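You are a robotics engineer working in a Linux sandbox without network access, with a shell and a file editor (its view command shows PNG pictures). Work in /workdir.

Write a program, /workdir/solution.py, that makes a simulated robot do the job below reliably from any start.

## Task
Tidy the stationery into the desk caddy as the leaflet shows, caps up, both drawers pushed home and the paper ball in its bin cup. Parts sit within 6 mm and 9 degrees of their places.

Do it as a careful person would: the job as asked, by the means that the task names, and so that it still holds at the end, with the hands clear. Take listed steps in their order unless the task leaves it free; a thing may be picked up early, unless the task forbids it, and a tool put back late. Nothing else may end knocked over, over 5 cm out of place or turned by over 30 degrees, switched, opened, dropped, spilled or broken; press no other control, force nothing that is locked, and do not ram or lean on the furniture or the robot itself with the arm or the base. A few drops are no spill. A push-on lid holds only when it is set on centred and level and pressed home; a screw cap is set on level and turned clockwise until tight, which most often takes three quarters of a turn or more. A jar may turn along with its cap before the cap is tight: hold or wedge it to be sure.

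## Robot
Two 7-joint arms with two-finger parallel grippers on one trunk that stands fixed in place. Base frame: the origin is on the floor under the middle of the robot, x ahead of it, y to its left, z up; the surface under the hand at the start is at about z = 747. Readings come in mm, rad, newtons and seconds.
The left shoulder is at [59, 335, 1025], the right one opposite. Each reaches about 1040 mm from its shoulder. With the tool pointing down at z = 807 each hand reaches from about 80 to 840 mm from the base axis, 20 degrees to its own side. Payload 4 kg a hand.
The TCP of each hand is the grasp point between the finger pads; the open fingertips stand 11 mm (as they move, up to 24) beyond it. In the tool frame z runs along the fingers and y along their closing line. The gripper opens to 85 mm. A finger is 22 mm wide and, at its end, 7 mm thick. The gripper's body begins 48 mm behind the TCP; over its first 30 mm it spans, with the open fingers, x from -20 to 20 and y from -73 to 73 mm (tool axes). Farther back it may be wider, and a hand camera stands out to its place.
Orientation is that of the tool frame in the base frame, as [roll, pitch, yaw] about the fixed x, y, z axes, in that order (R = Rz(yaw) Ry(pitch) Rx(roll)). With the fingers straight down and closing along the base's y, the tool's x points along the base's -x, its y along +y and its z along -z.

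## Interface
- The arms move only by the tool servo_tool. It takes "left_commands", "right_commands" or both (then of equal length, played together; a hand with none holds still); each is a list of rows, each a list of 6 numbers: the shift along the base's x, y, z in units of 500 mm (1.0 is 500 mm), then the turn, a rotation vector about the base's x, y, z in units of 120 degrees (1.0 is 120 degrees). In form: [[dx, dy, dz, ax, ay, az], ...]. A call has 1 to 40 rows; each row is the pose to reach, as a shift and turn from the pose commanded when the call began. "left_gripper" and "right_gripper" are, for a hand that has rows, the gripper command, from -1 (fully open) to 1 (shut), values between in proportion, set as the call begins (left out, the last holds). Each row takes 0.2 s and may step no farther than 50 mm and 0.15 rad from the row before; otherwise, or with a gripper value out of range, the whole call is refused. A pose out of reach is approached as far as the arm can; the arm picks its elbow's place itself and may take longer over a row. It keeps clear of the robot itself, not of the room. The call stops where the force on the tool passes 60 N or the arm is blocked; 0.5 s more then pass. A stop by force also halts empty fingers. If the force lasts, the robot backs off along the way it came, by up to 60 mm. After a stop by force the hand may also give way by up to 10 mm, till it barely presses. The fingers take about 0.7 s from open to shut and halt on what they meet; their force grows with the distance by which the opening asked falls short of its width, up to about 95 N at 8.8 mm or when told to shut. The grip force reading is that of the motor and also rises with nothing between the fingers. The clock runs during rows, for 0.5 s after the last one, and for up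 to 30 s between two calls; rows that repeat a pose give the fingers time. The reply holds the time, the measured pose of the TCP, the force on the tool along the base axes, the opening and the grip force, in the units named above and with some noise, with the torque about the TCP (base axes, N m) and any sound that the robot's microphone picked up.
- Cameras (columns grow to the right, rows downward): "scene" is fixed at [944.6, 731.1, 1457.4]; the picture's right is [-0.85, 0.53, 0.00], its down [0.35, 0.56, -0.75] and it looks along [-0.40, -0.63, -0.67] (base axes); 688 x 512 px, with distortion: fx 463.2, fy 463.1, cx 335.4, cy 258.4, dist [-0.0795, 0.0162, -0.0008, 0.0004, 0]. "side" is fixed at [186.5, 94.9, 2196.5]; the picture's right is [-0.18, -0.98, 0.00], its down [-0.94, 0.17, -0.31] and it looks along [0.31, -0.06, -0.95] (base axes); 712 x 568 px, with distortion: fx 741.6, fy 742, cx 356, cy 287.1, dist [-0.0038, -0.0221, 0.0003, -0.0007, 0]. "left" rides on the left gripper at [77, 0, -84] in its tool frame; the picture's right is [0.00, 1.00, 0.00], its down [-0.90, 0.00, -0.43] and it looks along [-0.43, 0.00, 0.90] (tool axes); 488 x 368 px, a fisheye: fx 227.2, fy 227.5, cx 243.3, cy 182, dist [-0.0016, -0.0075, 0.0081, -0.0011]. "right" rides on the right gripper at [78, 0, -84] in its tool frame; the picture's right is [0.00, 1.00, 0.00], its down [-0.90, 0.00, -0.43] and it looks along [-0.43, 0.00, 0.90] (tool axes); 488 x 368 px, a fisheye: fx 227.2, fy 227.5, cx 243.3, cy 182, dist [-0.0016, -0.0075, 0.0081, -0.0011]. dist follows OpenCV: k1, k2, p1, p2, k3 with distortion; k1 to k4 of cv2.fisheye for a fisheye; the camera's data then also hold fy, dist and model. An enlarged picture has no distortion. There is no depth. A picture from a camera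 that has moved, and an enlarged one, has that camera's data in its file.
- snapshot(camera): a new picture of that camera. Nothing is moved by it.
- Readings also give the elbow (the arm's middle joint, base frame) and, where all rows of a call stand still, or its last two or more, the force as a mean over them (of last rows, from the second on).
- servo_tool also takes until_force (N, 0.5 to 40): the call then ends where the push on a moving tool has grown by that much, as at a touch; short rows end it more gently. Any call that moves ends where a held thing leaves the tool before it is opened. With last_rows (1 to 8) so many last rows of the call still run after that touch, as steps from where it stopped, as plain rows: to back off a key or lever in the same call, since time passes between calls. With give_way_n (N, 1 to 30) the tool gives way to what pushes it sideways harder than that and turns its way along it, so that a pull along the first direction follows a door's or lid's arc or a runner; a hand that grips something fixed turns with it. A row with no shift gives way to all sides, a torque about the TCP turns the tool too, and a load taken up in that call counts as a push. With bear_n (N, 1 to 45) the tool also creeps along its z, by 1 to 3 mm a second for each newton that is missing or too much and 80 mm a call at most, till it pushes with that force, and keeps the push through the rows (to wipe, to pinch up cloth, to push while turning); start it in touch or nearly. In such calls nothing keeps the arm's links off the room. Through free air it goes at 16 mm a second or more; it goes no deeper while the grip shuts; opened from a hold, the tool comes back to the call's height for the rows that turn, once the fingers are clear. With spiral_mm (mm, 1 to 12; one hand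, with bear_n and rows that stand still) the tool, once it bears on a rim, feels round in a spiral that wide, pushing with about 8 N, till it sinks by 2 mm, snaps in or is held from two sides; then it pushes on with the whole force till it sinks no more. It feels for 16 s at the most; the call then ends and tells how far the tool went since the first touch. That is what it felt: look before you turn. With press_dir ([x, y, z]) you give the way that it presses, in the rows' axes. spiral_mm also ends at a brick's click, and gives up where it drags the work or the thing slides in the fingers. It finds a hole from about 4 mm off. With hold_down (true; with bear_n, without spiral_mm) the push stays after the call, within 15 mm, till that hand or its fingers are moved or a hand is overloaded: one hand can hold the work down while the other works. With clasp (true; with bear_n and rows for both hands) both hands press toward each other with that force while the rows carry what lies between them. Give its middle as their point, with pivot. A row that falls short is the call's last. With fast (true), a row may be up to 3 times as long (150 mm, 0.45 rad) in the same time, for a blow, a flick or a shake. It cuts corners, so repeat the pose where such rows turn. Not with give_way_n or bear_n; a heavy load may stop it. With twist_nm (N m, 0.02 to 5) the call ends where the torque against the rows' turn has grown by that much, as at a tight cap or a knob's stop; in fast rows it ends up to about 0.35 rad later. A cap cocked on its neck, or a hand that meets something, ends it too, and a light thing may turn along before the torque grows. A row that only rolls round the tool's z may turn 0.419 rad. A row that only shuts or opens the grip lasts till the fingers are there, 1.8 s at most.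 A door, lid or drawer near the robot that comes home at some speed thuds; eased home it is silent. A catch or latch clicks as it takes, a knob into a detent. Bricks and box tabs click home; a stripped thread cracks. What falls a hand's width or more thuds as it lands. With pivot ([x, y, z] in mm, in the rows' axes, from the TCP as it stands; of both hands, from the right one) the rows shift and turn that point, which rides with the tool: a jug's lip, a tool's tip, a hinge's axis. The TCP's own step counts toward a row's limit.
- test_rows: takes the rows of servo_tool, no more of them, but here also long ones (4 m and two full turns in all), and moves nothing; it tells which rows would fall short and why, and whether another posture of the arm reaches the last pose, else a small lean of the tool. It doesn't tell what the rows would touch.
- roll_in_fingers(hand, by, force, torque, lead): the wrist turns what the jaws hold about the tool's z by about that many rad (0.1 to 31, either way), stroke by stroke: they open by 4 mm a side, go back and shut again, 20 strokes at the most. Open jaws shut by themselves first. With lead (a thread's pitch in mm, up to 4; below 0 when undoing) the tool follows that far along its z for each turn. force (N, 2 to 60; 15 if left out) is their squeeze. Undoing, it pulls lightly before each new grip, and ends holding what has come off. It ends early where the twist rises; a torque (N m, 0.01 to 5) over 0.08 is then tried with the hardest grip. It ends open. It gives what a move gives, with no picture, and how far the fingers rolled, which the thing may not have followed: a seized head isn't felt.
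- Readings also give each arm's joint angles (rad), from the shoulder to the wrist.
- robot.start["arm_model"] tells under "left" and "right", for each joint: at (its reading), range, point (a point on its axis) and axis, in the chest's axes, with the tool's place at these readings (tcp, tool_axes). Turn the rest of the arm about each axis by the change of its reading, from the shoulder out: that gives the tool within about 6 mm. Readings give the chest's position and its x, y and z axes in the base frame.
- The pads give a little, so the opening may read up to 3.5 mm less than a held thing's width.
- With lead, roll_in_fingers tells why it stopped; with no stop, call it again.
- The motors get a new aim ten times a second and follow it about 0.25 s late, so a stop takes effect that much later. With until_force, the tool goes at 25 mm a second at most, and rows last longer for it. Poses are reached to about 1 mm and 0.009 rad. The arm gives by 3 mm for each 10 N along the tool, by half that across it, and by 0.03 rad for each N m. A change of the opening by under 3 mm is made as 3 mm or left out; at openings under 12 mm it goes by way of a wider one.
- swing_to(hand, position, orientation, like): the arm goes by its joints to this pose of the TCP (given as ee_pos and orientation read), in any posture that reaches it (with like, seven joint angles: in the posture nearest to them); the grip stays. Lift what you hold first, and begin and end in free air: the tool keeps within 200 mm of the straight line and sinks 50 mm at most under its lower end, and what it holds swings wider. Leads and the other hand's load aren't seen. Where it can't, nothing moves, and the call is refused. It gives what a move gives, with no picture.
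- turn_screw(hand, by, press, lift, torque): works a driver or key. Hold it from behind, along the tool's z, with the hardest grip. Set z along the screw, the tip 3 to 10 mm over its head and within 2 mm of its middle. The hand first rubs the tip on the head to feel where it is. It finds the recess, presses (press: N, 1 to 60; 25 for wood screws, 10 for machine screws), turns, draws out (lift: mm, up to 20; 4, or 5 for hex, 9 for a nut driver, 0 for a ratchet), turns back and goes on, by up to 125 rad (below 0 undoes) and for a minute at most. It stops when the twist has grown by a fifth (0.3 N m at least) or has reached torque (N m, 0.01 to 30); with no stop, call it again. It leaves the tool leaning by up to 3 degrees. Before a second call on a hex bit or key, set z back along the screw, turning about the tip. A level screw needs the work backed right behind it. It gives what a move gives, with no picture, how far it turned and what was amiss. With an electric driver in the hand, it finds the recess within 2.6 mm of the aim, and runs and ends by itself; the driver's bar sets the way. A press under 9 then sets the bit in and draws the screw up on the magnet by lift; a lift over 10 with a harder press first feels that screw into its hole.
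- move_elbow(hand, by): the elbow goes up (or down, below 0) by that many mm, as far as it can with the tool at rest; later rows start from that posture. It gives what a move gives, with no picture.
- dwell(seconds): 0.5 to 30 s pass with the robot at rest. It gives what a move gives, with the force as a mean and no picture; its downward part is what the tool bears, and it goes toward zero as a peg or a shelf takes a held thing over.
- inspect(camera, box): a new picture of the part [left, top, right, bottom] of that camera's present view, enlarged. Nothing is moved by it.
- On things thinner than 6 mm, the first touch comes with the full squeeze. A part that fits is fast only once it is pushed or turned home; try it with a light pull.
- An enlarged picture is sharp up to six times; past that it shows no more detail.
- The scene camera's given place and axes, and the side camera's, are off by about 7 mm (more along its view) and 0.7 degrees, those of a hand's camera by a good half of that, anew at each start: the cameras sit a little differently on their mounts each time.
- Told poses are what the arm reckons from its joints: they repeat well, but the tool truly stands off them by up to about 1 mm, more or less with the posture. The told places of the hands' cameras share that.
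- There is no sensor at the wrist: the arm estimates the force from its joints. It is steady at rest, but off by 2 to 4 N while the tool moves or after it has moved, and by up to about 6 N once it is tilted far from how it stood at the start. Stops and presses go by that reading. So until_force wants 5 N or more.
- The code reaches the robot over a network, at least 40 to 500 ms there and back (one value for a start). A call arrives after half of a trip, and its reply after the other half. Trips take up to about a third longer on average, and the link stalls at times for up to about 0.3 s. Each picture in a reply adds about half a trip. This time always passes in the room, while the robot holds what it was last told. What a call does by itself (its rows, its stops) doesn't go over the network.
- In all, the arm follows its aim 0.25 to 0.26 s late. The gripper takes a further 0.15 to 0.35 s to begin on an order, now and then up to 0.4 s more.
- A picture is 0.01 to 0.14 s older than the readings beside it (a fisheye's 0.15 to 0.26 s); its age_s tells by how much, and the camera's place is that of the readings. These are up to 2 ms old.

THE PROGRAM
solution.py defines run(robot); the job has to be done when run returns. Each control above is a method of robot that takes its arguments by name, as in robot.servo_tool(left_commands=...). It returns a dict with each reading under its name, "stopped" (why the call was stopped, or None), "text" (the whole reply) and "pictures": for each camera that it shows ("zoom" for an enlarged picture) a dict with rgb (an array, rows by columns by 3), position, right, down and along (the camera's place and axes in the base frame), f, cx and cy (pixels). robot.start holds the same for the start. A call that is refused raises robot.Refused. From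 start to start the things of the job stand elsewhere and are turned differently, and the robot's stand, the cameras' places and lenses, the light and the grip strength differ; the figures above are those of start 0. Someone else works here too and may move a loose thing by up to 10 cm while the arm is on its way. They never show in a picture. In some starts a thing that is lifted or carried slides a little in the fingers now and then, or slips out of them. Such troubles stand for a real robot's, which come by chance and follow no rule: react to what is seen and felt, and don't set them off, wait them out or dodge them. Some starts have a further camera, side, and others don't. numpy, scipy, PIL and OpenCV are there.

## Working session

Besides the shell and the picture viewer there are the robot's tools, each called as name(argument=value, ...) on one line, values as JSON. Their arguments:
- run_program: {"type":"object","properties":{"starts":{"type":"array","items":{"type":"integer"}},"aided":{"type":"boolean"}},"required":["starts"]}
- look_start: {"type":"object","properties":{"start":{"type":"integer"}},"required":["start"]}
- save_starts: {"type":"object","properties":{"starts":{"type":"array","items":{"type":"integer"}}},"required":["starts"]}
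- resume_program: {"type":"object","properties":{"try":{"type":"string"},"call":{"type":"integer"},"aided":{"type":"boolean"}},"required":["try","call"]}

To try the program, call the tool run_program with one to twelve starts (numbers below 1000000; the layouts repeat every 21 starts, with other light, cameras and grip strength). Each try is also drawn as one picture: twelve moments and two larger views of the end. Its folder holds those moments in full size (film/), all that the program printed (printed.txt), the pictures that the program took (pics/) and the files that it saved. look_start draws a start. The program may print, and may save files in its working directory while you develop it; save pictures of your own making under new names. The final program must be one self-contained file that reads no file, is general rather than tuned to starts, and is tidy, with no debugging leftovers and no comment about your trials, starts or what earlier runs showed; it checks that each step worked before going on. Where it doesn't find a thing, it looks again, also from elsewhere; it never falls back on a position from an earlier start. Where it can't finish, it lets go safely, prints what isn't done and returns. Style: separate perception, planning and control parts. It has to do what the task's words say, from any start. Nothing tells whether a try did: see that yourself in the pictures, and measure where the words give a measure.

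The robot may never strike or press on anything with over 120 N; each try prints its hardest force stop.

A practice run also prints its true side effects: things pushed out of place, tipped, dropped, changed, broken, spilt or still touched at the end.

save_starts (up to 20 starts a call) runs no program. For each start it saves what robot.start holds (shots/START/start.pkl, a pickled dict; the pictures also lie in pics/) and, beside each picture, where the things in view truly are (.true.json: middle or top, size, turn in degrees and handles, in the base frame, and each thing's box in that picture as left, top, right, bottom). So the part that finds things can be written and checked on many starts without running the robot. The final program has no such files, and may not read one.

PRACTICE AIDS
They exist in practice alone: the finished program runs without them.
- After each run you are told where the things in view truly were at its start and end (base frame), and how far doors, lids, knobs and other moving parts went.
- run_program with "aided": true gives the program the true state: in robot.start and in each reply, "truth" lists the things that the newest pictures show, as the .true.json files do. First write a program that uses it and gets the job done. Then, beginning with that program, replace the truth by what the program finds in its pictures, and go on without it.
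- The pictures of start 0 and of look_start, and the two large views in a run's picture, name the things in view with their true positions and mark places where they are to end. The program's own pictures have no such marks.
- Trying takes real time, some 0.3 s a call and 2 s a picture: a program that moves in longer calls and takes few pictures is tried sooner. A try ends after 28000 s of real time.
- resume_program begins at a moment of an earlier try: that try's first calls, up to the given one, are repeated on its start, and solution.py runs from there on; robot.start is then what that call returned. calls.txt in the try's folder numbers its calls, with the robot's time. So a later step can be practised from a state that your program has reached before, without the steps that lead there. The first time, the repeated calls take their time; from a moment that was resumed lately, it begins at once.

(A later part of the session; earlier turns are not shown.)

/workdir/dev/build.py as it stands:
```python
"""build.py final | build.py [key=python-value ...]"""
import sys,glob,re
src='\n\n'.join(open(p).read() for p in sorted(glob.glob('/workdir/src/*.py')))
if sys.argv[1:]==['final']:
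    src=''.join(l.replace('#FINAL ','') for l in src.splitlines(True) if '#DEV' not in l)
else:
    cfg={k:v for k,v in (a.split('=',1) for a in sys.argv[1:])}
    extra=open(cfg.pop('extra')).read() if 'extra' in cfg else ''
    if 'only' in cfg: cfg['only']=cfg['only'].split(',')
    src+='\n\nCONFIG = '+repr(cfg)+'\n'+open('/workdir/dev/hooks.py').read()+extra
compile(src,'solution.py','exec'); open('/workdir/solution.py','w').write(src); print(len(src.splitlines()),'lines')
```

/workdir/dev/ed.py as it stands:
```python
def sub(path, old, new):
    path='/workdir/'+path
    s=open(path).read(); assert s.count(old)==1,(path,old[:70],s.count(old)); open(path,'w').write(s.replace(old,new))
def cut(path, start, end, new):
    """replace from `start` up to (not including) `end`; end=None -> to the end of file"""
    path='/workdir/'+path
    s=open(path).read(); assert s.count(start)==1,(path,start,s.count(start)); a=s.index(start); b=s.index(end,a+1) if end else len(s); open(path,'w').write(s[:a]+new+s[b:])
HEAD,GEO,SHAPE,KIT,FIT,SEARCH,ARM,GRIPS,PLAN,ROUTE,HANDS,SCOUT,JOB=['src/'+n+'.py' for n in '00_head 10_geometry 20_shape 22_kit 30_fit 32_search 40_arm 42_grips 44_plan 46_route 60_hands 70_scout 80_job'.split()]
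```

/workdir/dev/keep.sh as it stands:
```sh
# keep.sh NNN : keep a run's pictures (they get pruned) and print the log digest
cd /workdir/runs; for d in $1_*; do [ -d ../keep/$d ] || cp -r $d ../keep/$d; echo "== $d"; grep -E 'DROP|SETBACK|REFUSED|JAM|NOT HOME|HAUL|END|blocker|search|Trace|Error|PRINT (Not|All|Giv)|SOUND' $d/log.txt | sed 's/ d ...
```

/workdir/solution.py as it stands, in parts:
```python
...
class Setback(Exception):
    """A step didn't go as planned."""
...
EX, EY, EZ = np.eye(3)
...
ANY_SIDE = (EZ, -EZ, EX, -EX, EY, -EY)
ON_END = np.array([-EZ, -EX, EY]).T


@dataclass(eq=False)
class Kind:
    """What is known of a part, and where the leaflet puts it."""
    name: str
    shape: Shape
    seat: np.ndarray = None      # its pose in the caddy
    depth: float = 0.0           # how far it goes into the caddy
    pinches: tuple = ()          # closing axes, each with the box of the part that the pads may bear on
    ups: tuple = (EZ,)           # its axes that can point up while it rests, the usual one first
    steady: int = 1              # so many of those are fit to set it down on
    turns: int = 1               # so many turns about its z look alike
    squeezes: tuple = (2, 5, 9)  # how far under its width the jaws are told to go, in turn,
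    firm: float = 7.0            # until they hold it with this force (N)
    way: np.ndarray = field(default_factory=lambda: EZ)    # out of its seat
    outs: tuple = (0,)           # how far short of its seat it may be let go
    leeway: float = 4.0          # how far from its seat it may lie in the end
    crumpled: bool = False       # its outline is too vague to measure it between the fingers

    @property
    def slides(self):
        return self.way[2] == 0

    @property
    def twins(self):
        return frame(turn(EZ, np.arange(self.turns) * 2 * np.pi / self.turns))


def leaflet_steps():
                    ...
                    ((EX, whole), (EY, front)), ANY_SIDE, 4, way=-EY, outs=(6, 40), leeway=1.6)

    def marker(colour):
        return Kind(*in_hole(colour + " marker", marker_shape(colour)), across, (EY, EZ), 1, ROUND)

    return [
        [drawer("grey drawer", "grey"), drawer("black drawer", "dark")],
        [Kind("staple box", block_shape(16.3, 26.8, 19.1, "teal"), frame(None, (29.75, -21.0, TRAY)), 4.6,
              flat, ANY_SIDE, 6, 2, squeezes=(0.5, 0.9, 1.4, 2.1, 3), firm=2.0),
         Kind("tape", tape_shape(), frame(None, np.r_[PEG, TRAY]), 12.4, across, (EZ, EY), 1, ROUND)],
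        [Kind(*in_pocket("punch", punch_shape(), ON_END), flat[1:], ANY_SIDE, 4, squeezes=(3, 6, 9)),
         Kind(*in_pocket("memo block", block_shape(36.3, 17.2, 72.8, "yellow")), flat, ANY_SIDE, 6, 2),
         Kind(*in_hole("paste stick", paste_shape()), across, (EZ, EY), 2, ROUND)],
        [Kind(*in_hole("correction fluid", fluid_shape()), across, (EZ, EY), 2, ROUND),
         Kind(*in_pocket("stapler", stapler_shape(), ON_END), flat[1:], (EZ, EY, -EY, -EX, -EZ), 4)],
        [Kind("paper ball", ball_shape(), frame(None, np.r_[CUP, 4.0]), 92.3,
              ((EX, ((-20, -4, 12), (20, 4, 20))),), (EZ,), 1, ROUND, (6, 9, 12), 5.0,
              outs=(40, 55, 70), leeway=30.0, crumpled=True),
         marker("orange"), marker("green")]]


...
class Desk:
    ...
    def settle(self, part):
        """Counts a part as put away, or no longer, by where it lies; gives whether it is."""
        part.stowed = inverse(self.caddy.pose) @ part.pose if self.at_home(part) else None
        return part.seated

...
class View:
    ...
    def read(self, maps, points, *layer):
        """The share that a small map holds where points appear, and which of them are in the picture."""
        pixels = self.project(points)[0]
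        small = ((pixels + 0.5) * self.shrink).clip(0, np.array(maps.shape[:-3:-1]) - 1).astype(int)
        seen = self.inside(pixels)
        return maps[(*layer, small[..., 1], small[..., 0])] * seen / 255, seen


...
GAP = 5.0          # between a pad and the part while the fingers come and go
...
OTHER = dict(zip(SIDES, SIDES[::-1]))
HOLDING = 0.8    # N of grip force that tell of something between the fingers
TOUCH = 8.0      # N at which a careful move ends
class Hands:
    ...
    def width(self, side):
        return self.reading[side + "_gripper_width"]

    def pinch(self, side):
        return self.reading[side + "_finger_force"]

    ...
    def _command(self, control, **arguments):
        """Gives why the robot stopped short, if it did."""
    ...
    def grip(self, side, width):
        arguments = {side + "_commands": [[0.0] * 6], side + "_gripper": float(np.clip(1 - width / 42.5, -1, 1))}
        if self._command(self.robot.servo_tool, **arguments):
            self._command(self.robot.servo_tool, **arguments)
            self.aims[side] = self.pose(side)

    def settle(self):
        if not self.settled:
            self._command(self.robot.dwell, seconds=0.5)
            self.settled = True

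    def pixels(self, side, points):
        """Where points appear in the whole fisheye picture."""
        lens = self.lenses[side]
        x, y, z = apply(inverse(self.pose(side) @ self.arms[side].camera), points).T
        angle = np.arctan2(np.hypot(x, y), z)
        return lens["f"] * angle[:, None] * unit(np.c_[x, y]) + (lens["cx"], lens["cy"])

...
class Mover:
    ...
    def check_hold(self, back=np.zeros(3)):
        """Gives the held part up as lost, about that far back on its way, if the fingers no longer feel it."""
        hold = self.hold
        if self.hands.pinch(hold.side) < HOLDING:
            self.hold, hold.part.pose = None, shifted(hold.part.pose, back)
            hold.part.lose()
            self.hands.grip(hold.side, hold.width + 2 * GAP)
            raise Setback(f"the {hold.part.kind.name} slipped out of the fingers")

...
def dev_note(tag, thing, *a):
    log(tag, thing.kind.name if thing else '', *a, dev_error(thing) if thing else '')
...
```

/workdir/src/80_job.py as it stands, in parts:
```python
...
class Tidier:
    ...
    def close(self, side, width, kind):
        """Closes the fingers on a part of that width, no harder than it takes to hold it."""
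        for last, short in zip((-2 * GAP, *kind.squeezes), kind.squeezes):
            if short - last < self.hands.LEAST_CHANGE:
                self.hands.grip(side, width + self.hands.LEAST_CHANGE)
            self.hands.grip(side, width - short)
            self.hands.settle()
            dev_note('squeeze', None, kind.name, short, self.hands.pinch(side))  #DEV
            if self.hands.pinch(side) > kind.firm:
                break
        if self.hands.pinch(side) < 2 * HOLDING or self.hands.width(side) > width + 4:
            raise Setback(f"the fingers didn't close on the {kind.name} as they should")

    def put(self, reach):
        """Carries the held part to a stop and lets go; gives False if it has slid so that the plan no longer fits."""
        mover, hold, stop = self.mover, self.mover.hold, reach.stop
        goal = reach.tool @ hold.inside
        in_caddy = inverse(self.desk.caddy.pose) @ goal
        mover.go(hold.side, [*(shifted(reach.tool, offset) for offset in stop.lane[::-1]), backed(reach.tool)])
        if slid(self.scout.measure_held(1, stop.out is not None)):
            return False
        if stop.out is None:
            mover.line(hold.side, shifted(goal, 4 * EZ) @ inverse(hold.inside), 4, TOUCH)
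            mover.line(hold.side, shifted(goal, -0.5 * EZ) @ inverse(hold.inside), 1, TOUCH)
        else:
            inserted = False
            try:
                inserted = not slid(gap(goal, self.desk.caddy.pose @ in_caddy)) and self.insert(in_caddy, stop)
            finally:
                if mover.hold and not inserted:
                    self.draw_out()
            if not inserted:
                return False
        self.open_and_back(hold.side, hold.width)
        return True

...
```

```bash
cd /workdir && cat > /tmp/ed1.py <<'E'
exec(open('/workdir/dev/ed.py').read())
sub(KIT,"squeezes=(0.5, 0.9, 1.4, 2.1, 3), firm=2.0","GENTLY")
sub(KIT,'''    squeezes: tuple = (2, 5, 9)  # how far under its width the jaws are told to go, in turn,
    firm: float = 7.0            # until they hold it with this force (N)
''','''    squeezes: tuple = FIRMLY
''')
sub(KIT,"4, squeezes=(3, 6, 9))","4, 1, HARD)")
sub(KIT,"ROUND, (6, 9, 12), 5.0,","ROUND, DEEPLY,")
sub(KIT,'''ON_END = np.array([-EZ, -EX, EY]).T
''','''ON_END = np.array([-EZ, -EX, EY]).T

# Squeezes to try in turn: how far under a part's width the jaws are told to go (mm), and the force that then will do (N).
GENTLY = ((0.5, 2.0), (0.85, 1.1), (1.2, 1.1), (1.8, 1.1), (3, 1.1))
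FIRMLY = ((2, 7), (5, 7), (9, 2))
HARD = ((3, 7), (6, 7), (9, 2))
DEEPLY = ((6, 5), (9, 5), (12, 2))
''')
sub(HANDS,"HOLDING = 0.8 ","HOLDING = 0.45")
sub(HANDS,'''        hold = self.hold
        if self.hands.pinch(hold.side) < HOLDING:
''','''        hold = self.hold
        if not self.hands.feels(hold.side):
''')
sub(HANDS,'''    def pixels(self, side, points):
        """Where points appear in the whole''','''    def feels(self, side):
        """Whether there is something between the fingers; a weak reading is taken again at rest."""
        if self.pinch(side) < HOLDING:
            self._command(self.robot.dwell, seconds=0.5)
        return self.pinch(side) > HOLDING

    def pixels(self, side, points):
        """Where points appear in the whole''')
cut(JOB,"        for last, short in zip((-2 * GAP","    def put(self, reach):",'''        hands, last = self.hands, -2 * GAP
        for short, enough in kind.squeezes:
            if short - last < hands.LEAST_CHANGE:
                hands.grip(side, width + hands.LEAST_CHANGE)
            hands.grip(side, width - short)
            hands.settle()
            dev_note('squeeze', None, kind.name, hands.width(side) - width, short, hands.pinch(side))  #DEV
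            if hands.width(side) > width + 4:
                break
            if hands.pinch(side) > enough:
                return
            last = short
        raise Setback(f"the fingers didn't close on the {kind.name} as they should")

''')
E
cat dev/ed.py; python3 /tmp/ed1.py && grep -n -A20 "def close" src/80_job.py; cat > dev/x_light.py <<'E'
GENTLY = ((0.5, 0.55), (0.7, 0.55), (0.85, 0.55), (1.2, 0.55))
HOLDING = 0.25
E
python3 dev/build.py "only=staple box" extra=dev/x_light.py && python3 -m py_compile solution.py
```

```text
def sub(path, old, new):
    path='/workdir/'+path
    s=open(path).read(); assert s.count(old)==1,(path,old[:70],s.count(old)); open(path,'w').write(s.replace(old,new))
def cut(path, start, end, new):
    """replace from `start` up to (not including) `end`; end=None -> to the end of file"""
    path='/workdir/'+path
    s=open(path).read(); assert s.count(start)==1,(path,start,s.count(start)); a=s.index(start); b=s.index(end,a+1) if end else len(s); open(path,'w').write(s[:a]+new+s[b:])
HEAD,GEO,SHAPE,KIT,FIT,SEARCH,ARM,GRIPS,PLAN,ROUTE,HANDS,SCOUT,JOB=['src/'+n+'.py' for n in '00_head 10_geometry 20_shape 22_kit 30_fit 32_search 40_arm 42_grips 44_plan 46_route 60_hands 70_scout 80_job'.split()]
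161:    def close(self, side, width, kind):
162-        """Closes the fingers on a part of that width, no harder than it takes to hold it."""
163-        hands, last = self.hands, -2 * GAP
164-        for short, enough in kind.squeezes:
165-            if short - last < hands.LEAST_CHANGE:
166-                hands.grip(side, width + hands.LEAST_CHANGE)
167-            hands.grip(side, width - short)
168-            hands.settle()
169-            dev_note('squeeze', None, kind.name, hands.width(side) - width, short, hands.pinch(side))  #DEV
170-            if hands.width(side) > width + 4:
171-                break
172-            if hands.pinch(side) > enough:
173-                return
174-            last = short
175-        raise Setback(f"the fingers didn't close on the {kind.name} as they should")
176-
177-    def put(self, reach):
178-        """Carries the held part to a stop and lets go; gives False if it has slid so that the plan no longer fits."""
179-        mover, hold, stop = self.mover, self.mover.hold, reach.stop
180-        goal = reach.tool @ hold.inside
181-        in_caddy = inverse(self.desk.caddy.pose) @ goal
2931 lines
```

run_program(starts=[63,68,73,90], aided=true)

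```text
start 63: the program ran to its end; ended at 412 s after 206 calls; force stops 0; side effects: none; picture: runs/034_start63/film.png
truly, at the start (base frame, mm): desk caddy middle [715.0, -39.0, 794.0], turned -82.0 degrees; pocket punch middle [471.0, 182.0, 764.0], turned -16.0 degrees; pocket stapler middle [440.0, 316.0, 761.0], turned 23.0 degrees; memo block middle [831.0, 6.0, 782.0], turned -30.0 degrees; paste stick middle [737.0, -209.0, 793.0], turned -130.0 degrees; correction fluid middle [587.0, 103.0, 782.0], turned -170.0 degrees; board marker middle [554.0, -330.0, 756.0], turned -68.0 degrees; board marker middle [591.0, -395.0, 756.0], turned 109.0 degrees; sticky tape middle [514.0, 67.0, 755.0], turned 173.0 degrees; staple box middle [640.0, 423.0, 757.0], turned -152.0 degrees; clip drawer middle [684.0, 238.0, 764.0], turned 42.0 degrees; clip drawer middle [519.0, -55.0, 764.0], turned -141.0 degrees; paper ball middle [671.0, -244.0, 763.0], turned -83.0 degrees
truly, at the end (base frame, mm): desk caddy middle [715.0, -39.0, 794.0], turned -82.0 degrees; pocket punch middle [471.0, 182.0, 764.0], turned -16.0 degrees; pocket stapler middle [440.0, 316.0, 761.0], turned 23.0 degrees; memo block middle [831.0, 6.0, 782.0], turned -30.0 degrees; paste stick middle [737.0, -209.0, 793.0], turned -130.0 degrees; correction fluid middle [587.0, 103.0, 782.0], turned -170.0 degrees; board marker middle [554.0, -330.0, 756.0], turned -68.0 degrees; board marker middle [591.0, -395.0, 756.0], turned 109.0 degrees; sticky tape middle [514.0, 67.0, 755.0], turned 173.0 degrees; staple box middle [693.0, -29.0, 799.0], turned 98.0 degrees; clip drawer middle [684.0, 238.0, 764.0], turned 42.0 degrees; clip drawer middle [519.0,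 -55.0, 764.0], turned -141.0 degrees; paper ball middle [671.0, -244.0, 763.0], turned -83.0 degrees
truly, parts that move: end desk cable flap turns from 0 (shut) to 95 (open) degrees: 9.4 at the start, 9.4 to 9.4 on the way, 9.4 at the end

start 68: the program ran to its end; ended at 396 s after 239 calls; force stops 0; side effects: none; picture: runs/034_start68/film.png
truly, at the start (base frame, mm): desk caddy middle [717.0, -254.0, 803.0], turned 7.0 degrees; pocket punch middle [532.0, 214.0, 771.0], turned 115.0 degrees; pocket stapler middle [768.0, 295.0, 768.0], turned -160.0 degrees; memo block middle [776.0, -593.0, 791.0], turned -44.0 degrees; paste stick middle [707.0, -399.0, 801.0], turned -91.0 degrees; correction fluid middle [798.0, -40.0, 790.0], turned 67.0 degrees; board marker middle [454.0, -406.0, 763.0], turned -121.0 degrees; board marker middle [527.0, -570.0, 763.0], turned 79.0 degrees; sticky tape middle [621.0, 82.0, 761.0], turned 14.0 degrees; staple box middle [667.0, 159.0, 763.0], turned -158.0 degrees; clip drawer middle [678.0, -59.0, 771.0], turned 48.0 degrees; clip drawer middle [522.0, -57.0, 771.0], turned -11.0 degrees; paper ball middle [655.0, -394.0, 770.0], turned -103.0 degrees
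truly, at the end (base frame, mm): desk caddy middle [717.0, -254.0, 803.0], turned 7.0 degrees; pocket punch middle [532.0, 214.0, 771.0], turned 115.0 degrees; pocket stapler middle [768.0, 295.0, 768.0], turned -160.0 degrees; memo block middle [776.0, -593.0, 791.0], turned -44.0 degrees; paste stick middle [707.0, -399.0, 801.0], turned -91.0 degrees; correction fluid middle [798.0, -40.0, 790.0], turned 67.0 degrees; board marker middle [454.0, -406.0, 763.0], turned -121.0 degrees; board marker middle [527.0, -570.0, 763.0], turned 79.0 degrees; sticky tape middle [621.0, 82.0, 761.0], turned 14.0 degrees; staple box middle [707.0, -276.0, 808.0], turned -173.0 degrees; clip drawer middle [678.0, -59.0, 771.0], turned 48.0 degrees; clip drawer middle [522.0, -57.0, 771.0], turned -11.0 degrees; paper ball middle [655.0, -394.0, 770.0], turned -103.0 degrees
truly, parts that move: end desk cable flap turns from 0 (shut) to 95 (open) degrees: -0 at the start, -0 to -0 on the way, -0 at the end

start 73: the program ran to its end; ended at 592 s after 337 calls; force stops 0; side effects: none; picture: runs/034_start73/film.png
truly, at the start (base frame, mm): desk caddy middle [730.0, -57.0, 807.0], turned 31.0 degrees; pocket punch middle [547.0, 263.0, 776.0], turned -10.0 degrees; pocket stapler middle [633.0, 459.0, 773.0], turned -72.0 degrees; memo block middle [865.0, -257.0, 795.0], turned -53.0 degrees; paste stick middle [552.0, -245.0, 806.0], turned 98.0 degrees; correction fluid middle [750.0, 190.0, 795.0], turned -24.0 degrees; board marker middle [680.0, -302.0, 768.0], turned -87.0 degrees; board marker middle [787.0, -351.0, 768.0], turned 101.0 degrees; sticky tape middle [483.0, 29.0, 766.0], turned 178.0 degrees; staple box middle [698.0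, 293.0, 768.0], turned 100.0 degrees; clip drawer middle [635.0, 136.0, 776.0], turned -44.0 degrees; clip drawer middle [487.0, -163.0, 776.0], turned -6.0 degrees; paper ball middle [678.0, -239.0, 775.0], turned -48.0 degrees
truly, at the end (base frame, mm): desk caddy middle [730.0, -57.0, 807.0], turned 31.0 degrees; pocket punch middle [547.0, 263.0, 776.0], turned -10.0 degrees; pocket stapler middle [633.0, 459.0, 773.0], turned -72.0 degrees; memo block middle [865.0, -257.0, 795.0], turned -53.0 degrees; paste stick middle [552.0, -245.0, 806.0], turned 98.0 degrees; correction fluid middle [750.0, 190.0, 795.0], turned -24.0 degrees; board marker middle [680.0, -302.0, 768.0], turned -87.0 degrees; board marker middle [787.0, -351.0, 768.0], turned 101.0 degrees; sticky tape middle [483.0, 28.0, 766.0], turned 178.0 degrees; staple box middle [730.0, -82.0, 813.0], turned 31.0 degrees; clip drawer middle [635.0, 136.0, 776.0], turned -44.0 degrees; clip drawer middle [487.0, -163.0, 776.0], turned -6.0 degrees; paper ball middle [678.0, -239.0, 775.0], turned -48.0 degrees
truly, parts that move: end desk cable flap turns from 0 (shut) to 95 (open) degrees: -0 at the start, -0 to -0 on the way, -0 at the end

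start 90: the program ran to its end; ended at 396 s after 210 calls; force stops 0; side effects: none; picture: runs/034_start90/film.png
truly, at the start (base frame, mm): desk caddy middle [694.0, -152.0, 805.0], turned 93.0 degrees; pocket punch middle [458.0, 88.0, 775.0], turned -175.0 degrees; pocket stapler middle [681.0, 190.0, 773.0], turned 96.0 degrees; memo block middle [757.0, -419.0, 794.0], turned -46.0 degrees; paste stick middle [814.0, -138.0, 804.0], turned -130.0 degrees; correction fluid middle [567.0, 280.0, 793.0], turned 125.0 degrees; board marker middle [481.0, -338.0, 768.0], turned -121.0 degrees; board marker middle [630.0, -482.0, 768.0], turned 79.0 degrees; sticky tape middle [724.0, 54.0, 766.0], turned 28.0 degrees; staple box middle [586.0, 409.0, 768.0], turned -5.0 degrees; clip drawer middle [619.0, 47.0, 775.0], turned 100.0 degrees; clip drawer middle [552.0, -85.0, 775.0], turned -152.0 degrees; paper ball middle [578.0, -209.0, 774.0], turned -101.0 degrees
truly, at the end (base frame, mm): desk caddy middle [694.0, -152.0, 805.0], turned 93.0 degrees; pocket punch middle [458.0, 88.0, 775.0], turned -175.0 degrees; pocket stapler middle [681.0, 190.0, 773.0], turned 96.0 degrees; memo block middle [757.0, -419.0, 794.0], turned -46.0 degrees; paste stick middle [814.0, -138.0, 804.0], turned -130.0 degrees; correction fluid middle [567.0, 280.0, 793.0], turned 125.0 degrees; board marker middle [481.0, -338.0, 768.0], turned -121.0 degrees; board marker middle [630.0, -482.0, 768.0], turned 79.0 degrees; sticky tape middle [724.0, 54.0, 766.0], turned 28.0 degrees; staple box middle [715.0, -163.0, 811.0], turned -87.0 degrees; clip drawer middle [619.0, 47.0, 775.0], turned 100.0 degrees; clip drawer middle [552.0, -85.0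, 775.0], turned -152.0 degrees; paper ball middle [578.0, -209.0, 774.0], turned -101.0 degrees
truly, parts that move: end desk cable flap turns from 0 (shut) to 95 (open) degrees: -0 at the start, -0 to -0 on the way, -0 at the end
```

```bash
cd /workdir && sh dev/keep.sh 034 4 >/dev/null; for d in keep/034_*; do echo == $d; awk '/squeeze/{p=1} p' $d/log.txt | grep -E "squeeze|SETBACK|line|swing" | sed -E 's/.*(line|swing) +(.) .* w ([0-9.]+ [0-9.]+) ?([0-9.]*) ?(stopped)?.*/\2:\3\/\4\5/; s/.*swing (.) .*perr [0-9.]+ ([0-9.]+) ?(stop)?.*/\1:\2\3/; s/.*squeeze  staple box (.....)[0-9]* /SQ \1 /; s/.*SETBACK.*box (.........).*/SETBACK \1/' | head -42 | tr '\n' ';' | cut -c1-700; echo; done
```

```text
== keep/034_start63
SQ 0.098 0.5 0.7 ;l:52.1 0.6/;l:0.7;l:1.1;l:0.8;l:1.1;l:0.6;l:51.7 0.8/;r:0.0;r:0.0;r:0.1;l:52.1 1.2/;l:52.1 0.6/;l:51.7 0.9/;l:61.6 0.1/61.6;l:61.6 0.0/;l:0.0;r:0.1;l:0.1;l:0.1;l:0.0;l:0.0;r:0.0;r:0.0;r:0.0;r:0.1;

== keep/034_start68
SQ 0.200 0.5 1.1 ;r:54.5 0.0/;r:64.4 0.1/64.3;SETBACK slipped o;r:64.4 0.1/;r:0.0;r:0.1;r:0.1;r:0.1;r:0.1;r:0.2;r:0.2;r:0.1;r:64.4 0.1/64.3;r:0.0;r:0.1;r:64.4 0.0/;r:54.5 0.4/53.8;SQ 0.200 0.5 0.2 ;r:57.5 0.0/57.3;r:54.5 2.6/53.6;SQ 0.200 0.7 2.0 ;r:54.5 2.3/;r:1.9;r:2.6;r:54.5 2.6/;l:0.0;l:0.1;l:0.1;r:54.5 1.7/;r:54.5 2.3/;r:54.5 2.1/;r:63.9 0.0/64.3;r:63.9 0.0/;r:0.1;l:0.2;l:0.1;r:0.0;r:0.0;r:0.0;

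== keep/034_start73
SQ 0.020 0.5 1.2 ;l:33.2 1.3/;r:0.0;r:0.1;r:0.0;l:1.5;l:1.1;l:1.6;l:33.6 1.2/;r:0.1;r:0.1;r:0.0;l:33.6 0.4/;l:0.3;l:0.9;l:33.6 0.9/;l:33.6 1.2/;l:0.4;l:0.7;l:0.1;l:44.0 0.0/43.6;SETBACK slipped o;l:44.0 0.0/;l:0.1;l:0.1;l:0.1;l:0.2;r:0.0;r:0.1;l:0.1;l:0.0;l:0.1;l:0.0;l:0.1;l:0.0;l:0.0;l:0.1;l:0.1;l:0.1;l:0.0;r:85.2 0.0/;r:0.2;

== keep/034_start90
SQ 0.337 0.5 0.5 ;l:34.3 0.1/34.3;l:31.3 2.9/30.6;SQ 0.037 0.7 2.1 ;l:31.3 2.4/;r:0.1;r:0.1;r:0.1;l:2.8;l:2.1;l:2.5;l:31.3 2.6/;r:0.1;r:0.0;l:31.3 3.0/;l:31.3 2.4/;l:31.3 2.7/;l:41.3 0.0/41.3;l:41.3 0.1/;l:0.0;l:0.0;l:0.0;l:0.0;r:0.1;r:0.0;l:0.0;l:0.1;r:0.1;r:0.1;r:0.1;
```

```bash
cd /workdir && python3 - <<'E'
exec(open('/workdir/dev/ed.py').read())
sub(KIT,"((0.5, 2.0), (0.85, 1.1), (1.2, 1.1), (1.8, 1.1), (3, 1.1))","((0.5, 2.0), (0.8, 1.5), (1.1, 1.3), (1.5, 1.3), (2.2, 1.3), (3, 1.1))")
E
python3 dev/build.py save=1 && python3 -m py_compile solution.py; df -h /workdir | tail -1; du -sh keep
```

```text
2929 lines
/dev/vda        252G   18G   64G  22% /
4.4G	keep
```

run_program(starts=[105,106,107,108,109,110], aided=true)

```text
start 105: the program ran to its end; ended at 1677 s after 1037 calls; force stops 0; side effects: none; picture: runs/035_start105/film.png
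truly, at the start (base frame, mm): desk caddy middle [715.0, -39.0, 794.0], turned -82.0 degrees; pocket punch middle [471.0, 182.0, 764.0], turned -16.0 degrees; pocket stapler middle [440.0, 316.0, 761.0], turned 23.0 degrees; memo block middle [831.0, 6.0, 782.0], turned -30.0 degrees; paste stick middle [737.0, -209.0, 793.0], turned -130.0 degrees; correction fluid middle [587.0, 103.0, 782.0], turned -170.0 degrees; board marker middle [554.0, -330.0, 756.0], turned -68.0 degrees; board marker middle [591.0, -395.0, 756.0], turned 109.0 degrees; sticky tape middle [514.0, 67.0, 755.0], turned 173.0 degrees; staple box middle [640.0, 423.0, 757.0], turned -152.0 degrees; clip drawer middle [684.0, 238.0, 764.0], turned 42.0 degrees; clip drawer middle [519.0, -55.0, 764.0], turned -141.0 degrees; paper ball middle [671.0, -244.0, 763.0], turned -83.0 degrees
truly, at the end (base frame, mm): desk caddy middle [715.0, -40.0, 794.0], turned -81.0 degrees; pocket punch middle [744.0, 62.0, 801.0], turned 144.0 degrees; pocket stapler middle [706.0, 74.0, 798.0], turned 144.0 degrees; memo block middle [756.0, -6.0, 788.0], turned -81.0 degrees; paste stick middle [764.0, -60.0, 798.0], turned -77.0 degrees; correction fluid middle [656.0, 64.0, 788.0], turned -130.0 degrees; board marker middle [676.0, -76.0, 814.0], turned -69.0 degrees; board marker middle [719.0, -69.0, 814.0], turned -144.0 degrees; sticky tape middle [684.0, 23.0, 797.0], turned 171.0 degrees; staple box middle [693.0, -31.0, 799.0], turned 99.0 degrees; clip drawer middle [676.0, 24.0, 769.0], turned -81.0 degrees; clip drawer middle [686.0, -33.0, 769.0], turned -81.0 degrees; paper ball middle [765.0, -119.0, 766.0], turned -93.0 degrees
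truly, parts that move: end desk cable flap turns from 0 (shut) to 95 (open) degrees: 9.4 at the start, 9.4 to 9.4 on the way, 9.4 at the end

start 106: the program ran to its end; ended at 1436 s after 999 calls; force stops 0; side effects: none; picture: runs/035_start106/film.png
truly, at the start (base frame, mm): desk caddy middle [663.0, -71.0, 806.0], turned -89.0 degrees; pocket punch middle [674.0, 167.0, 774.0], turned 106.0 degrees; pocket stapler middle [562.0, 412.0, 771.0], turned -72.0 degrees; memo block middle [726.0, -389.0, 794.0], turned -2.0 degrees; paste stick middle [470.0, -203.0, 805.0], turned -156.0 degrees; correction fluid middle [577.0, 237.0, 793.0], turned 6.0 degrees; board marker middle [626.0, -331.0, 766.0], turned -93.0 degrees; board marker middle [607.0, -429.0, 766.0], turned 90.0 degrees; sticky tape middle [547.0, 122.0, 764.0], turned 3.0 degrees; staple box middle [751.0, 308.0, 766.0], turned 38.0 degrees; clip drawer middle [400.0, 43.0, 774.0], turned -179.0 degrees; clip drawer middle [793.0, -86.0, 774.0], turned 1.0 degrees; paper ball middle [559.0, -262.0, 773.0], turned -76.0 degrees
truly, at the end (base frame, mm): desk caddy middle [663.0, -70.0, 806.0], turned -89.0 degrees; pocket punch middle [708.0, 32.0, 814.0], turned 144.0 degrees; pocket stapler middle [669.0, 49.0, 811.0], turned 144.0 degrees; memo block middle [710.0, -41.0, 800.0], turned 91.0 degrees; paste stick middle [712.0, -99.0, 811.0], turned -47.0 degrees; correction fluid middle [616.0, 47.0, 799.0], turned -8.0 degrees; board marker middle [617.0, -105.0, 827.0], turned -77.0 degrees; board marker middle [663.0, -102.0, 827.0], turned -153.0 degrees; sticky tape middle [640.0, 1.0, 810.0], turned -9.0 degrees; staple box middle [642.0,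 -58.0, 812.0], turned -89.0 degrees; clip drawer middle [631.0, 3.0, 780.0], turned -88.0 degrees; clip drawer middle [633.0, -59.0, 780.0], turned -89.0 degrees; paper ball middle [676.0, -160.0, 777.0], turned -129.0 degrees
truly, parts that move: end desk cable flap turns from 0 (shut) to 95 (open) degrees: -0 at the start, -0 to -0 on the way, -0 at the end

start 107: the program ran to its end; ended at 1736 s after 1103 calls; force stops 0; side effects: none; picture: runs/035_start107/film.png
truly, at the start (base frame, mm): desk caddy middle [753.0, -181.0, 795.0], turned -103.0 degrees; pocket punch middle [628.0, 209.0, 764.0], turned -156.0 degrees; pocket stapler middle [584.0, 365.0, 761.0], turned 3.0 degrees; memo block middle [716.0, -446.0, 783.0], turned 165.0 degrees; paste stick middle [672.0, -510.0, 794.0], turned 72.0 degrees; correction fluid middle [643.0, -81.0, 783.0], turned 139.0 degrees; board marker middle [480.0, -284.0, 756.0], turned -121.0 degrees; board marker middle [458.0, -448.0, 756.0], turned 67.0 degrees; sticky tape middle [821.0, 99.0, 754.0], turned 161.0 degrees; staple box middle [778.0, 325.0, 756.0], turned 155.0 degrees; clip drawer middle [513.0, 71.0, 764.0], turned -11.0 degrees; clip drawer middle [478.0, -146.0, 764.0], turned -89.0 degrees; paper ball middle [653.0, -360.0, 763.0], turned -135.0 degrees
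truly, at the end (base frame, mm): desk caddy middle [711.0, -186.0, 795.0], turned -91.0 degrees; pocket punch middle [760.0, -86.0, 803.0], turned 145.0 degrees; pocket stapler middle [722.0, -70.0, 800.0], turned 145.0 degrees; memo block middle [760.0, -159.0, 789.0], turned -90.0 degrees; paste stick middle [759.0, -216.0, 800.0], turned 174.0 degrees; correction fluid middle [670.0, -68.0, 789.0], turned 153.0 degrees; board marker middle [665.0, -217.0, 817.0], turned -79.0 degrees; board marker middle [710.0, -217.0, 817.0], turned -154.0 degrees; sticky tape middle [692.0, -115.0, 799.0], turned 87.0 degrees; staple box middle [691.0, -173.0, 801.0], turned 89.0 degrees; clip drawer middle [683.0, -112.0, 770.0], turned -91.0 degrees; clip drawer middle [682.0, -173.0, 770.0], turned -91.0 degrees; paper ball middle [726.0, -272.0, 767.0], turned -136.0 degrees
truly, parts that move: end desk cable flap turns from 0 (shut) to 95 (open) degrees: 11.8 at the start, 11.8 to 11.8 on the way, 11.8 at the end

start 108: the program ran to its end; ended at 1640 s after 1118 calls; force stops 0; side effects: none; picture: runs/035_start108/film.png
truly, at the start (base frame, mm): desk caddy middle [705.0, -52.0, 791.0], turned -98.0 degrees; pocket punch middle [717.0, 239.0, 759.0], turned 12.0 degrees; pocket stapler middle [646.0, 425.0, 756.0], turned 158.0 degrees; memo block middle [717.0, -343.0, 779.0], turned -114.0 degrees; paste stick middle [762.0, -264.0, 790.0], turned 64.0 degrees; correction fluid middle [872.0, -24.0, 778.0], turned -55.0 degrees; board marker middle [560.0, -331.0, 751.0], turned -95.0 degrees; board marker middle [621.0, -423.0, 751.0], turned 68.0 degrees; sticky tape middle [598.0, 153.0, 749.0], turned 65.0 degrees; staple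 box middle [526.0, 417.0, 751.0], turned 10.0 degrees; clip drawer middle [517.0, 17.0, 759.0], turned -19.0 degrees; clip drawer middle [530.0, -143.0, 759.0], turned -106.0 degrees; paper ball middle [521.0, -237.0, 758.0], turned -131.0 degrees
truly, at the end (base frame, mm): desk caddy middle [705.0, -53.0, 791.0], turned -98.0 degrees; pocket punch middle [768.0, 41.0, 798.0], turned 122.0 degrees; pocket stapler middle [731.0, 65.0, 795.0], turned 122.0 degrees; memo block middle [757.0, -31.0, 785.0], turned -99.0 degrees; paste stick middle [749.0, -89.0, 795.0], turned 107.0 degrees; correction fluid middle [678.0, 72.0, 784.0], turned -40.0 degrees; board marker middle [655.0, -79.0, 812.0], turned -87.0 degrees; board marker middle [699.0, -84.0, 812.0], turned -132.0 degrees; sticky tape middle [694.0, 21.0, 794.0], turned 13.0 degrees; staple box middle [685.0, -37.0, 796.0], turned -98.0 degrees; clip drawer middle [686.0, 24.0, 765.0], turned -98.0 degrees; clip drawer middle [677.0, -36.0, 765.0], turned -98.0 degrees; paper ball middle [720.0, -167.0, 758.0], turned -144.0 degrees
truly, parts that move: end desk cable flap turns from 0 (shut) to 95 (open) degrees: 9.5 at the start, 9.5 to 9.5 on the way, 9.5 at the end

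start 109: the program ran to its end; ended at 125 s after 75 calls; force stops 0; side effects: none; picture: runs/035_start109/film.png
truly, at the start (base frame, mm): desk caddy middle [706.0, -232.0, 798.0], turned -105.0 degrees; pocket punch middle [513.0, -242.0, 767.0], turned 30.0 degrees; pocket stapler middle [663.0, 41.0, 764.0], turned -154.0 degrees; memo block middle [662.0, -542.0, 786.0], turned 80.0 degrees; paste stick middle [549.0, -406.0, 796.0], turned -88.0 degrees; correction fluid middle [751.0, -418.0, 785.0], turned -14.0 degrees; board marker middle [467.0, -485.0, 759.0], turned -104.0 degrees; board marker middle [582.0, -606.0, 759.0], turned 72.0 degrees; sticky tape middle [837.0, 145.0, 757.0], turned -1.0 degrees; staple box middle [768.0, 60.0, 759.0], turned 111.0 degrees; clip drawer middle [569.0, -136.0, 767.0], turned 87.0 degrees; clip drawer middle [488.0, -377.0, 767.0], turned 172.0 degrees; paper ball middle [637.0, -416.0, 766.0], turned -78.0 degrees
truly, at the end (base frame, mm): desk caddy middle [706.0, -232.0, 798.0], turned -105.0 degrees; pocket punch middle [513.0, -242.0, 767.0], turned 30.0 degrees; pocket stapler middle [663.0, 41.0, 764.0], turned -154.0 degrees; memo block middle [662.0, -542.0, 786.0], turned 80.0 degrees; paste stick middle [549.0, -406.0, 796.0], turned -88.0 degrees; correction fluid middle [751.0, -418.0, 785.0], turned -14.0 degrees; board marker middle [467.0, -485.0, 759.0], turned -104.0 degrees; board marker middle [582.0, -606.0, 759.0], turned 72.0 degrees; sticky tape middle [837.0, 145.0, 757.0], turned -1.0 degrees; staple box middle [768.0, 60.0, 759.0], turned 111.0 degrees; clip drawer middle [569.0, -136.0, 767.0], turned 87.0 degrees; clip drawer middle [488.0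, -377.0, 767.0], turned 172.0 degrees; paper ball middle [637.0, -416.0, 766.0], turned -78.0 degrees
truly, parts that move: end desk cable flap turns from 0 (shut) to 95 (open) degrees: -0 at the start, -0 to -0 on the way, -0 at the end

start 110: the program ran to its end; ended at 1611 s after 1047 calls; force stops 0; side effects: none; picture: runs/035_start110/film.png
truly, at the start (base frame, mm): desk caddy middle [717.0, -254.0, 803.0], turned 7.0 degrees; pocket punch middle [532.0, 214.0, 771.0], turned 115.0 degrees; pocket stapler middle [768.0, 295.0, 768.0], turned -160.0 degrees; memo block middle [776.0, -593.0, 791.0], turned -44.0 degrees; paste stick middle [707.0, -399.0, 801.0], turned -91.0 degrees; correction fluid middle [798.0, -40.0, 790.0], turned 67.0 degrees; board marker middle [454.0, -406.0, 763.0], turned -121.0 degrees; board marker middle [527.0, -570.0, 763.0], turned 79.0 degrees; sticky tape middle [621.0, 82.0, 761.0], turned 14.0 degrees; staple box middle [667.0, 159.0, 763.0], turned -158.0 degrees; clip drawer middle [678.0, -59.0, 771.0], turned 48.0 degrees; clip drawer middle [522.0, -57.0, 771.0], turned -11.0 degrees; paper ball middle [655.0, -394.0, 770.0], turned -103.0 degrees
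truly, at the end (base frame, mm): desk caddy middle [716.0, -253.0, 803.0], turned 6.0 degrees; pocket punch middle [612.0, -218.0, 810.0], turned -116.0 degrees; pocket stapler middle [599.0, -257.0, 807.0], turned -116.0 degrees; memo block middle [683.0, -210.0, 796.0], turned 7.0 degrees; paste stick middle [740.0, -202.0, 807.0], turned -47.0 degrees; correction fluid middle [605.0, -310.0, 796.0], turned 89.0 degrees; board marker middle [752.0, -294.0, 824.0], turned -87.0 degrees; board marker middle [747.0, -249.0, 824.0], turned -87.0 degrees; sticky tape middle [648.0, -282.0, 806.0], turned -21.0 degrees; staple box middle [707.0, -276.0, 808.0], turned -173.0 degrees; clip drawer middle [648.0, -290.0, 777.0], turned 6.0 degrees; clip drawer middle [708.0, -284.0, 777.0], turned 6.0 degrees; paper ball middle [822.0, -235.0, 773.0], turned -113.0 degrees
truly, parts that move: end desk cable flap turns from 0 (shut) to 95 (open) degrees: -0 at the start, -0 to -0 on the way, -0 at the end
```

```bash
cd /workdir; sh dev/keep.sh 035 14; tail -30 keep/035_start109/log.txt | cut -c1-200
```

```text
== 035_start105
1037   1677 PRINT All parts are in the caddy.
1037   1677 END 401 MB rt 1567 cpu 133
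== 035_start106
 999   1436 PRINT All parts are in the caddy.
 999   1436 END 395 MB rt 1393 cpu 128
== 035_start107
 122    257 blocker correction fluid | err [-0.72  0.19 -0.16]
 414    705 REFUSED it found no way there; nothing moved left [764.2251441581557, -38.220773359010764, 914.5618360203723] [ 0.37  0.9   0.16  1.39  1.
 488    808 HAUL caddy [-66.59  -4.78   0.     0.    -0.    19.9 ] | err [-0.57  0.24  0.3 ]
 512    850 HAULED caddy [16.33  0.31 -0.04  0.1   0.02 -7.87] | err [ 0.15 -0.34  0.18]
 820   1331 REFUSED it found no way there; nothing moved left [641.6187455693574, 131.6266598888892, 835.9480682749441] [-0.34  0.91 -0.5   1.87  1.39
1101   1736 PRINT All parts are in the caddy.
1101   1736 END 401 MB rt 1630 cpu 141
== 035_start108
 458    718 SETBACK punch the punch slipped out of the fingers | err [13.84  6.13 -1.65]
 469    735 search  punch [((0.22), ([561.,  45., 759.]), 0), ((0.21), ([567.,  29., 760.]), 0), ((0.2), ([551.,  65., 759.]), 0)] 
 469    735 search  punch [((0.8), ([562.,  55., 769.]), 90), ((0.74), ([561.,  55., 769.]), 90), ((0.71), ([561.,  54., 769.]), 90)] 
 751   1122 SETBACK stapler the stapler slipped out of the fingers | err [54.87 49.11 -0.78]
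 757   1128 search  stapler [((0.6), ([794., 586., 755.]), 0), ((0.5), ([794., 586., 755.]), 0), ((0.46), ([809., 581., 755.]), 0)] 
 757   1128 search  stapler [((0.81), ([792., 582., 751.]), 90), ((0.55), ([792., 582., 751.]), 90), ((0.42), ([791., 580., 750.]), 90)] 
1118   1640 PRINT All parts are in the caddy.
1118   1640 END 406 MB rt 1586 cpu 147
== 035_start109
  67    115 SETBACK  no way to park the left hand 
  68    118 SETBACK  no way for the left hand 
  69    119 SETBACK  no way for the left hand 
  70    120 SETBACK  no way for the left hand 
  71    121 SETBACK  no way for the left hand 
  72    122 SETBACK  no way for the left hand 
  73    123 SETBACK  no way for the left hand 
  74    124 SETBACK  no way for the left hand 
  75    125 PRINT Not done: grey drawer, black drawer, staple box, tape, punch, memo block, paste stick, correction fluid, stapler, paper ball, orange
  75    125 END 387 MB rt 109 cpu 13
== 035_start110
 118    231 blocker paper ball | err [-0.08 -0.95 -0.35]
 235    412 blocker paste stick | err [-0.73 -0.03  0.04]
 579    929 REFUSED it found no way there; nothing moved left [-194.71479730886517, 80.40797916127505, 1209.8139488387837] [-0.48  0.38 -2.39  1.97 -0
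 579    929 REFUSED it found no way there; nothing moved left [-32.79962690893353, 6.147655339224457, 1159.8605677143346] [-0.71  0.34 -2.2   1.91 -0.
1045   1611 PRINT All parts are in the caddy.
1045   1611 END 395 MB rt 1520 cpu 142
  57    104    swing r [ 600.8 -100.9 1041.4] qerr 0.01 perr 0.3 0.1 
  60    108    swing r [ 550.8 -327.4 1093.9] qerr 0.01 perr 0.6 0.1 
  61    111    swing r [ 409.2 -496.9 1114.8] qerr 0.07 perr 0.5 0.2 
  62    114    swing r [ 259.3 -560.1 1080.3] qerr 0.0 perr 0.8 0.1 
  67    115 SETBACK  no way to park the left hand 
  67    115 PRINT Setback: no way to park the left hand
  68    118    swing r [ 259.5 -560.1 1080.4] qerr 0.0 perr 0.6 0.0 
  68    118 SETBACK  no way for the left hand 
  68    118 PRINT Setback: no way for the left hand
  69    119    swing r [ 259.5 -560.1 1080.4] qerr 0.0 perr 0.6 0.1 
  69    119 SETBACK  no way for the left hand 
  69    119 PRINT Setback: no way for the left hand
  70    120    swing r [ 259.5 -560.1 1080.4] qerr 0.0 perr 0.6 0.1 
  70    120 SETBACK  no way for the left hand 
  70    120 PRINT Setback: no way for the left hand
  71    121    swing r [ 259.5 -560.1 1080.4] qerr 0.0 perr 0.6 0.0 
  71    121 SETBACK  no way for the left hand 
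  71    121 PRINT Setback: no way for the left hand
  72    122    swing r [ 259.5 -560.1 1080.4] qerr 0.0 perr 0.6 0.1 
  72    122 SETBACK  no way for the left hand 
  72    122 PRINT Setback: no way for the left hand
  73    123    swing r [ 259.5 -560.1 1080.4] qerr 0.0 perr 0.6 0.0 
  73    123 SETBACK  no way for the left hand 
  73    123 PRINT Setback: no way for the left hand
  74    124    swing r [ 259.5 -560.1 1080.4] qerr 0.0 perr 0.6 0.0 
  74    124 SETBACK  no way for the left hand 
  74    124 PRINT Setback: no way for the left hand
  75    125    swing r [ 259.5 -560.1 1080.4] qerr 0.0 perr 0.6 0.2 
  75    125 PRINT Not done: grey drawer, black drawer, staple box, tape, punch, memo block, paste stick, correction fluid, stapler, paper ball, orange marker, green marker
  75    125 END 387 MB rt 109 cpu 13
```

```bash
cd /workdir && head -52 keep/035_start109/log.txt | cut -c1-140; ls keep/035_start109 keep/035_start109/pics | head -60 | tr '\n' ' '; grep -B8 -A8 "REFUSED" keep/035_start110/log.txt | cut -c1-130
```

```text
   1      3    swing l [ 391.8   29.8 1053.4] qerr 0.01 perr 0.9 0.0 
   2      6    swing l [ 405.6   45.8 1076.8] qerr 0.01 perr 0.4 0.0 
   3      9    swing l [ 418.2   64.  1102.3] qerr 0.01 perr 0.5 0.1 
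   4     12    swing l [ 428.    84.2 1127.9] qerr 0.0 perr 0.5 0.0 
   7     16    swing l [ 693.3   84.8 1119.2] qerr 0.02 perr 0.8 0.1 
  10     19    swing l [ 692.1  251.1 1119.8] qerr 0.01 perr 0.5 0.1 
  13     23    swing l [ 692.2  418.1 1120.7] qerr 0.01 perr 0.7 0.0 
  16     27    swing l [ 555.7  436.3 1125.2] qerr 0.05 perr 0.5 0.1 
  17     30    swing l [ 428.4  416.  1129.3] qerr 0.03 perr 0.3 0.0 
  20     35    swing l [ 428.5  250.3 1128.4] qerr 0.03 perr 0.3 0.1 
  23     39    swing r [ 523.  -308.5 1060.5] qerr 0.02 perr 0.6 0.2 
  24     43    swing r [ 427.7  -81.9 1128.6] qerr 0.03 perr 0.5 0.0 
  27     46    swing r [ 692.4  -83.  1119. ] qerr 0.01 perr 0.9 0.0 
  30     50    swing r [ 691.3 -249.8 1120.2] qerr 0.01 perr 0.9 0.1 
  33     53    swing r [ 691.4 -416.3 1120.5] qerr 0.01 perr 0.8 0.1 
  36     58    swing r [ 555.1 -434.9 1125.4] qerr 0.05 perr 0.4 0.1 
  37     61    swing r [ 427.3 -414.6 1130.2] qerr 0.03 perr 0.7 0.1 
  40     65    swing r [ 427.8 -248.1 1129.3] qerr 0.04 perr 0.4 0.0 
  42     66 caddy  [(0.67), (0.31), (0.35)] 
  43     79    swing r [ 589.2 -285.4 1012. ] qerr 0.03 perr 0.5 0.0 
  46     84    swing r [ 526.2 -387.2  944.1] qerr 0.04 perr 0.4 0.1 
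  47     86    swing r [ 542.2 -520.8  958. ] qerr 0.02 perr 0.9 0.0 
  50     90    swing r [ 534.7 -376.   962.4] qerr 0.0 perr 0.7 0.1 
  51     92    swing r [ 557.4 -296.6 1015. ] qerr 0.01 perr 0.3 0.1 
  52     95    swing r [ 559.8 -261.1  949.7] qerr 0.03 perr 0.6 0.1 
  53     97    swing r [ 598.5 -128.1  958.2] qerr 0.02 perr 0.6 0.0 
  56    102    swing r [ 598.5 -140.8  994. ] qerr 0.0 perr 0.7 0.0 
  57    104    swing r [ 600.8 -100.9 1041.4] qerr 0.01 perr 0.3 0.1 
  60    108    swing r [ 550.8 -327.4 1093.9] qerr 0.01 perr 0.6 0.1 
  61    111    swing r [ 409.2 -496.9 1114.8] qerr 0.07 perr 0.5 0.2 
  62    114    swing r [ 259.3 -560.1 1080.3] qerr 0.0 perr 0.8 0.1 
  67    115 SETBACK  no way to park the left hand 
  67    115 PRINT Setback: no way to park the left hand
  68    118    swing r [ 259.5 -560.1 1080.4] qerr 0.0 perr 0.6 0.0 
  68    118 SETBACK  no way for the left hand 
  68    118 PRINT Setback: no way for the left hand
  69    119    swing r [ 259.5 -560.1 1080.4] qerr 0.0 perr 0.6 0.1 
  69    119 SETBACK  no way for the left hand 
  69    119 PRINT Setback: no way for the left hand
  70    120    swing r [ 259.5 -560.1 1080.4] qerr 0.0 perr 0.6 0.1 
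  70    120 SETBACK  no way for the left hand 
  70    120 PRINT Setback: no way for the left hand
  71    121    swing r [ 259.5 -560.1 1080.4] qerr 0.0 perr 0.6 0.0 
  71    121 SETBACK  no way for the left hand 
  71    121 PRINT Setback: no way for the left hand
  72    122    swing r [ 259.5 -560.1 1080.4] qerr 0.0 perr 0.6 0.1 
  72    122 SETBACK  no way for the left hand 
  72    122 PRINT Setback: no way for the left hand
  73    123    swing r [ 259.5 -560.1 1080.4] qerr 0.0 perr 0.6 0.0 
  73    123 SETBACK  no way for the left hand 
  73    123 PRINT Setback: no way for the left hand
  74    124    swing r [ 259.5 -560.1 1080.4] qerr 0.0 perr 0.6 0.0 
keep/035_start109: calls.txt film film.png log.txt pics printed.txt solution.py  keep/035_start109/pics: 000_left.json 000_left.png 000_right.json 000_right.png 000_scene.json 000_scene.png 000_side.json 000_side.png 008_zoom.json 008_zoom.png 011_zoom.json 011_zoom.png 015_zoom.json 015_zoom.png 019_zoom.json 019_zoom.png 024_zoom.json 024_zoom.png 028_zoom.json 028_zoom.png 033_zoom.json 033_zoom.png 037_zoom.json 037_zoom.png 040_zoom.json 040_zoom.png 044_zoom.json 044_zoom.png 049_zoom.json 049_zoom.png 053_zoom.json 053_zoom.png 057_zoom.json 057_zoom.png 062_zoom.json 062_zoom.png 070_zoom.json 070_zoom.png 075_zoom.json 075_zoom.png 081_zoom.json 081_zoom.png 082_zoom.json 082_zoom.png 083_zoom.json 083_zoom.png 085_zoom.json 085_zoom.png  569    909 plan memo block 0.2 r30/w35@[ 684. -209.  839.]out0 rt 864
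 570    912    swing l [ 614.3 -155.2 1086.6] qerr 0.02 perr 0.8 0.1 
 571    914    swing l [ 545.7 -129.4 1276.9] qerr 0.01 perr 0.8 0.1 
 572    917    swing l [ 483.9   14.5 1229.3] qerr 0.01 perr 1.0 0.1 
 573    919    swing l [ 419.7  159.7 1145.2] qerr 0.03 perr 0.7 0.1 
 574    922    swing l [ 359.8  329.4 1083.7] qerr 0.01 perr 0.7 0.0 
 575    924    swing r [ 684.7 -208.6  958.8] qerr 0.02 perr 0.5 19.9 
 579    929    swing l [ 149.1   27.4 1116.4] qerr 0.03 perr 0.4 0.1 
 579    929 REFUSED it found no way there; nothing moved left [-194.71479730886517, 80.40797916127505, 1209.8139488387837] [-0.48 
 579    929 REFUSED it found no way there; nothing moved left [-32.79962690893353, 6.147655339224457, 1159.8605677143346] [-0.71  
 580    932    swing l [ 221.1  -19.7 1189.4] qerr 0.01 perr 0.7 0.1 
 581    934    swing l [ 387.5  -76.9 1146.9] qerr 0.0 perr 1.0 0.0 
 582    936    swing l [ 533.9  -84.4 1034.6] qerr 0.02 perr 0.5 0.1 
 583    939    swing l [637.1 -64.3 871. ] qerr 0.01 perr 0.7 0.0 
 586    940 held memo block 0.88 [ 0.09  0.19 -0.02  0.42 -0.11 -0.15] 0.79 | err [ 0.59 -0.02  0.39] dyaw 0 tilt 0
 587    946    line  r 18 [ -0.25   0.54 -70.91] [ 684.7 -208.   887.9] F [-0.2, -2.5, -2.7] w 34.9 20.3  
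 592    947 held memo block 0.84 [-0.66  0.41  0.48 -0.09  0.29  0.03] 0.77 | err [ 0.35 -0.15 -0.03] dyaw 0 tilt 0
 592    947 miss  3.6 [ 0.21  0.89 49.58  0.12  0.03 -0.26] 
```

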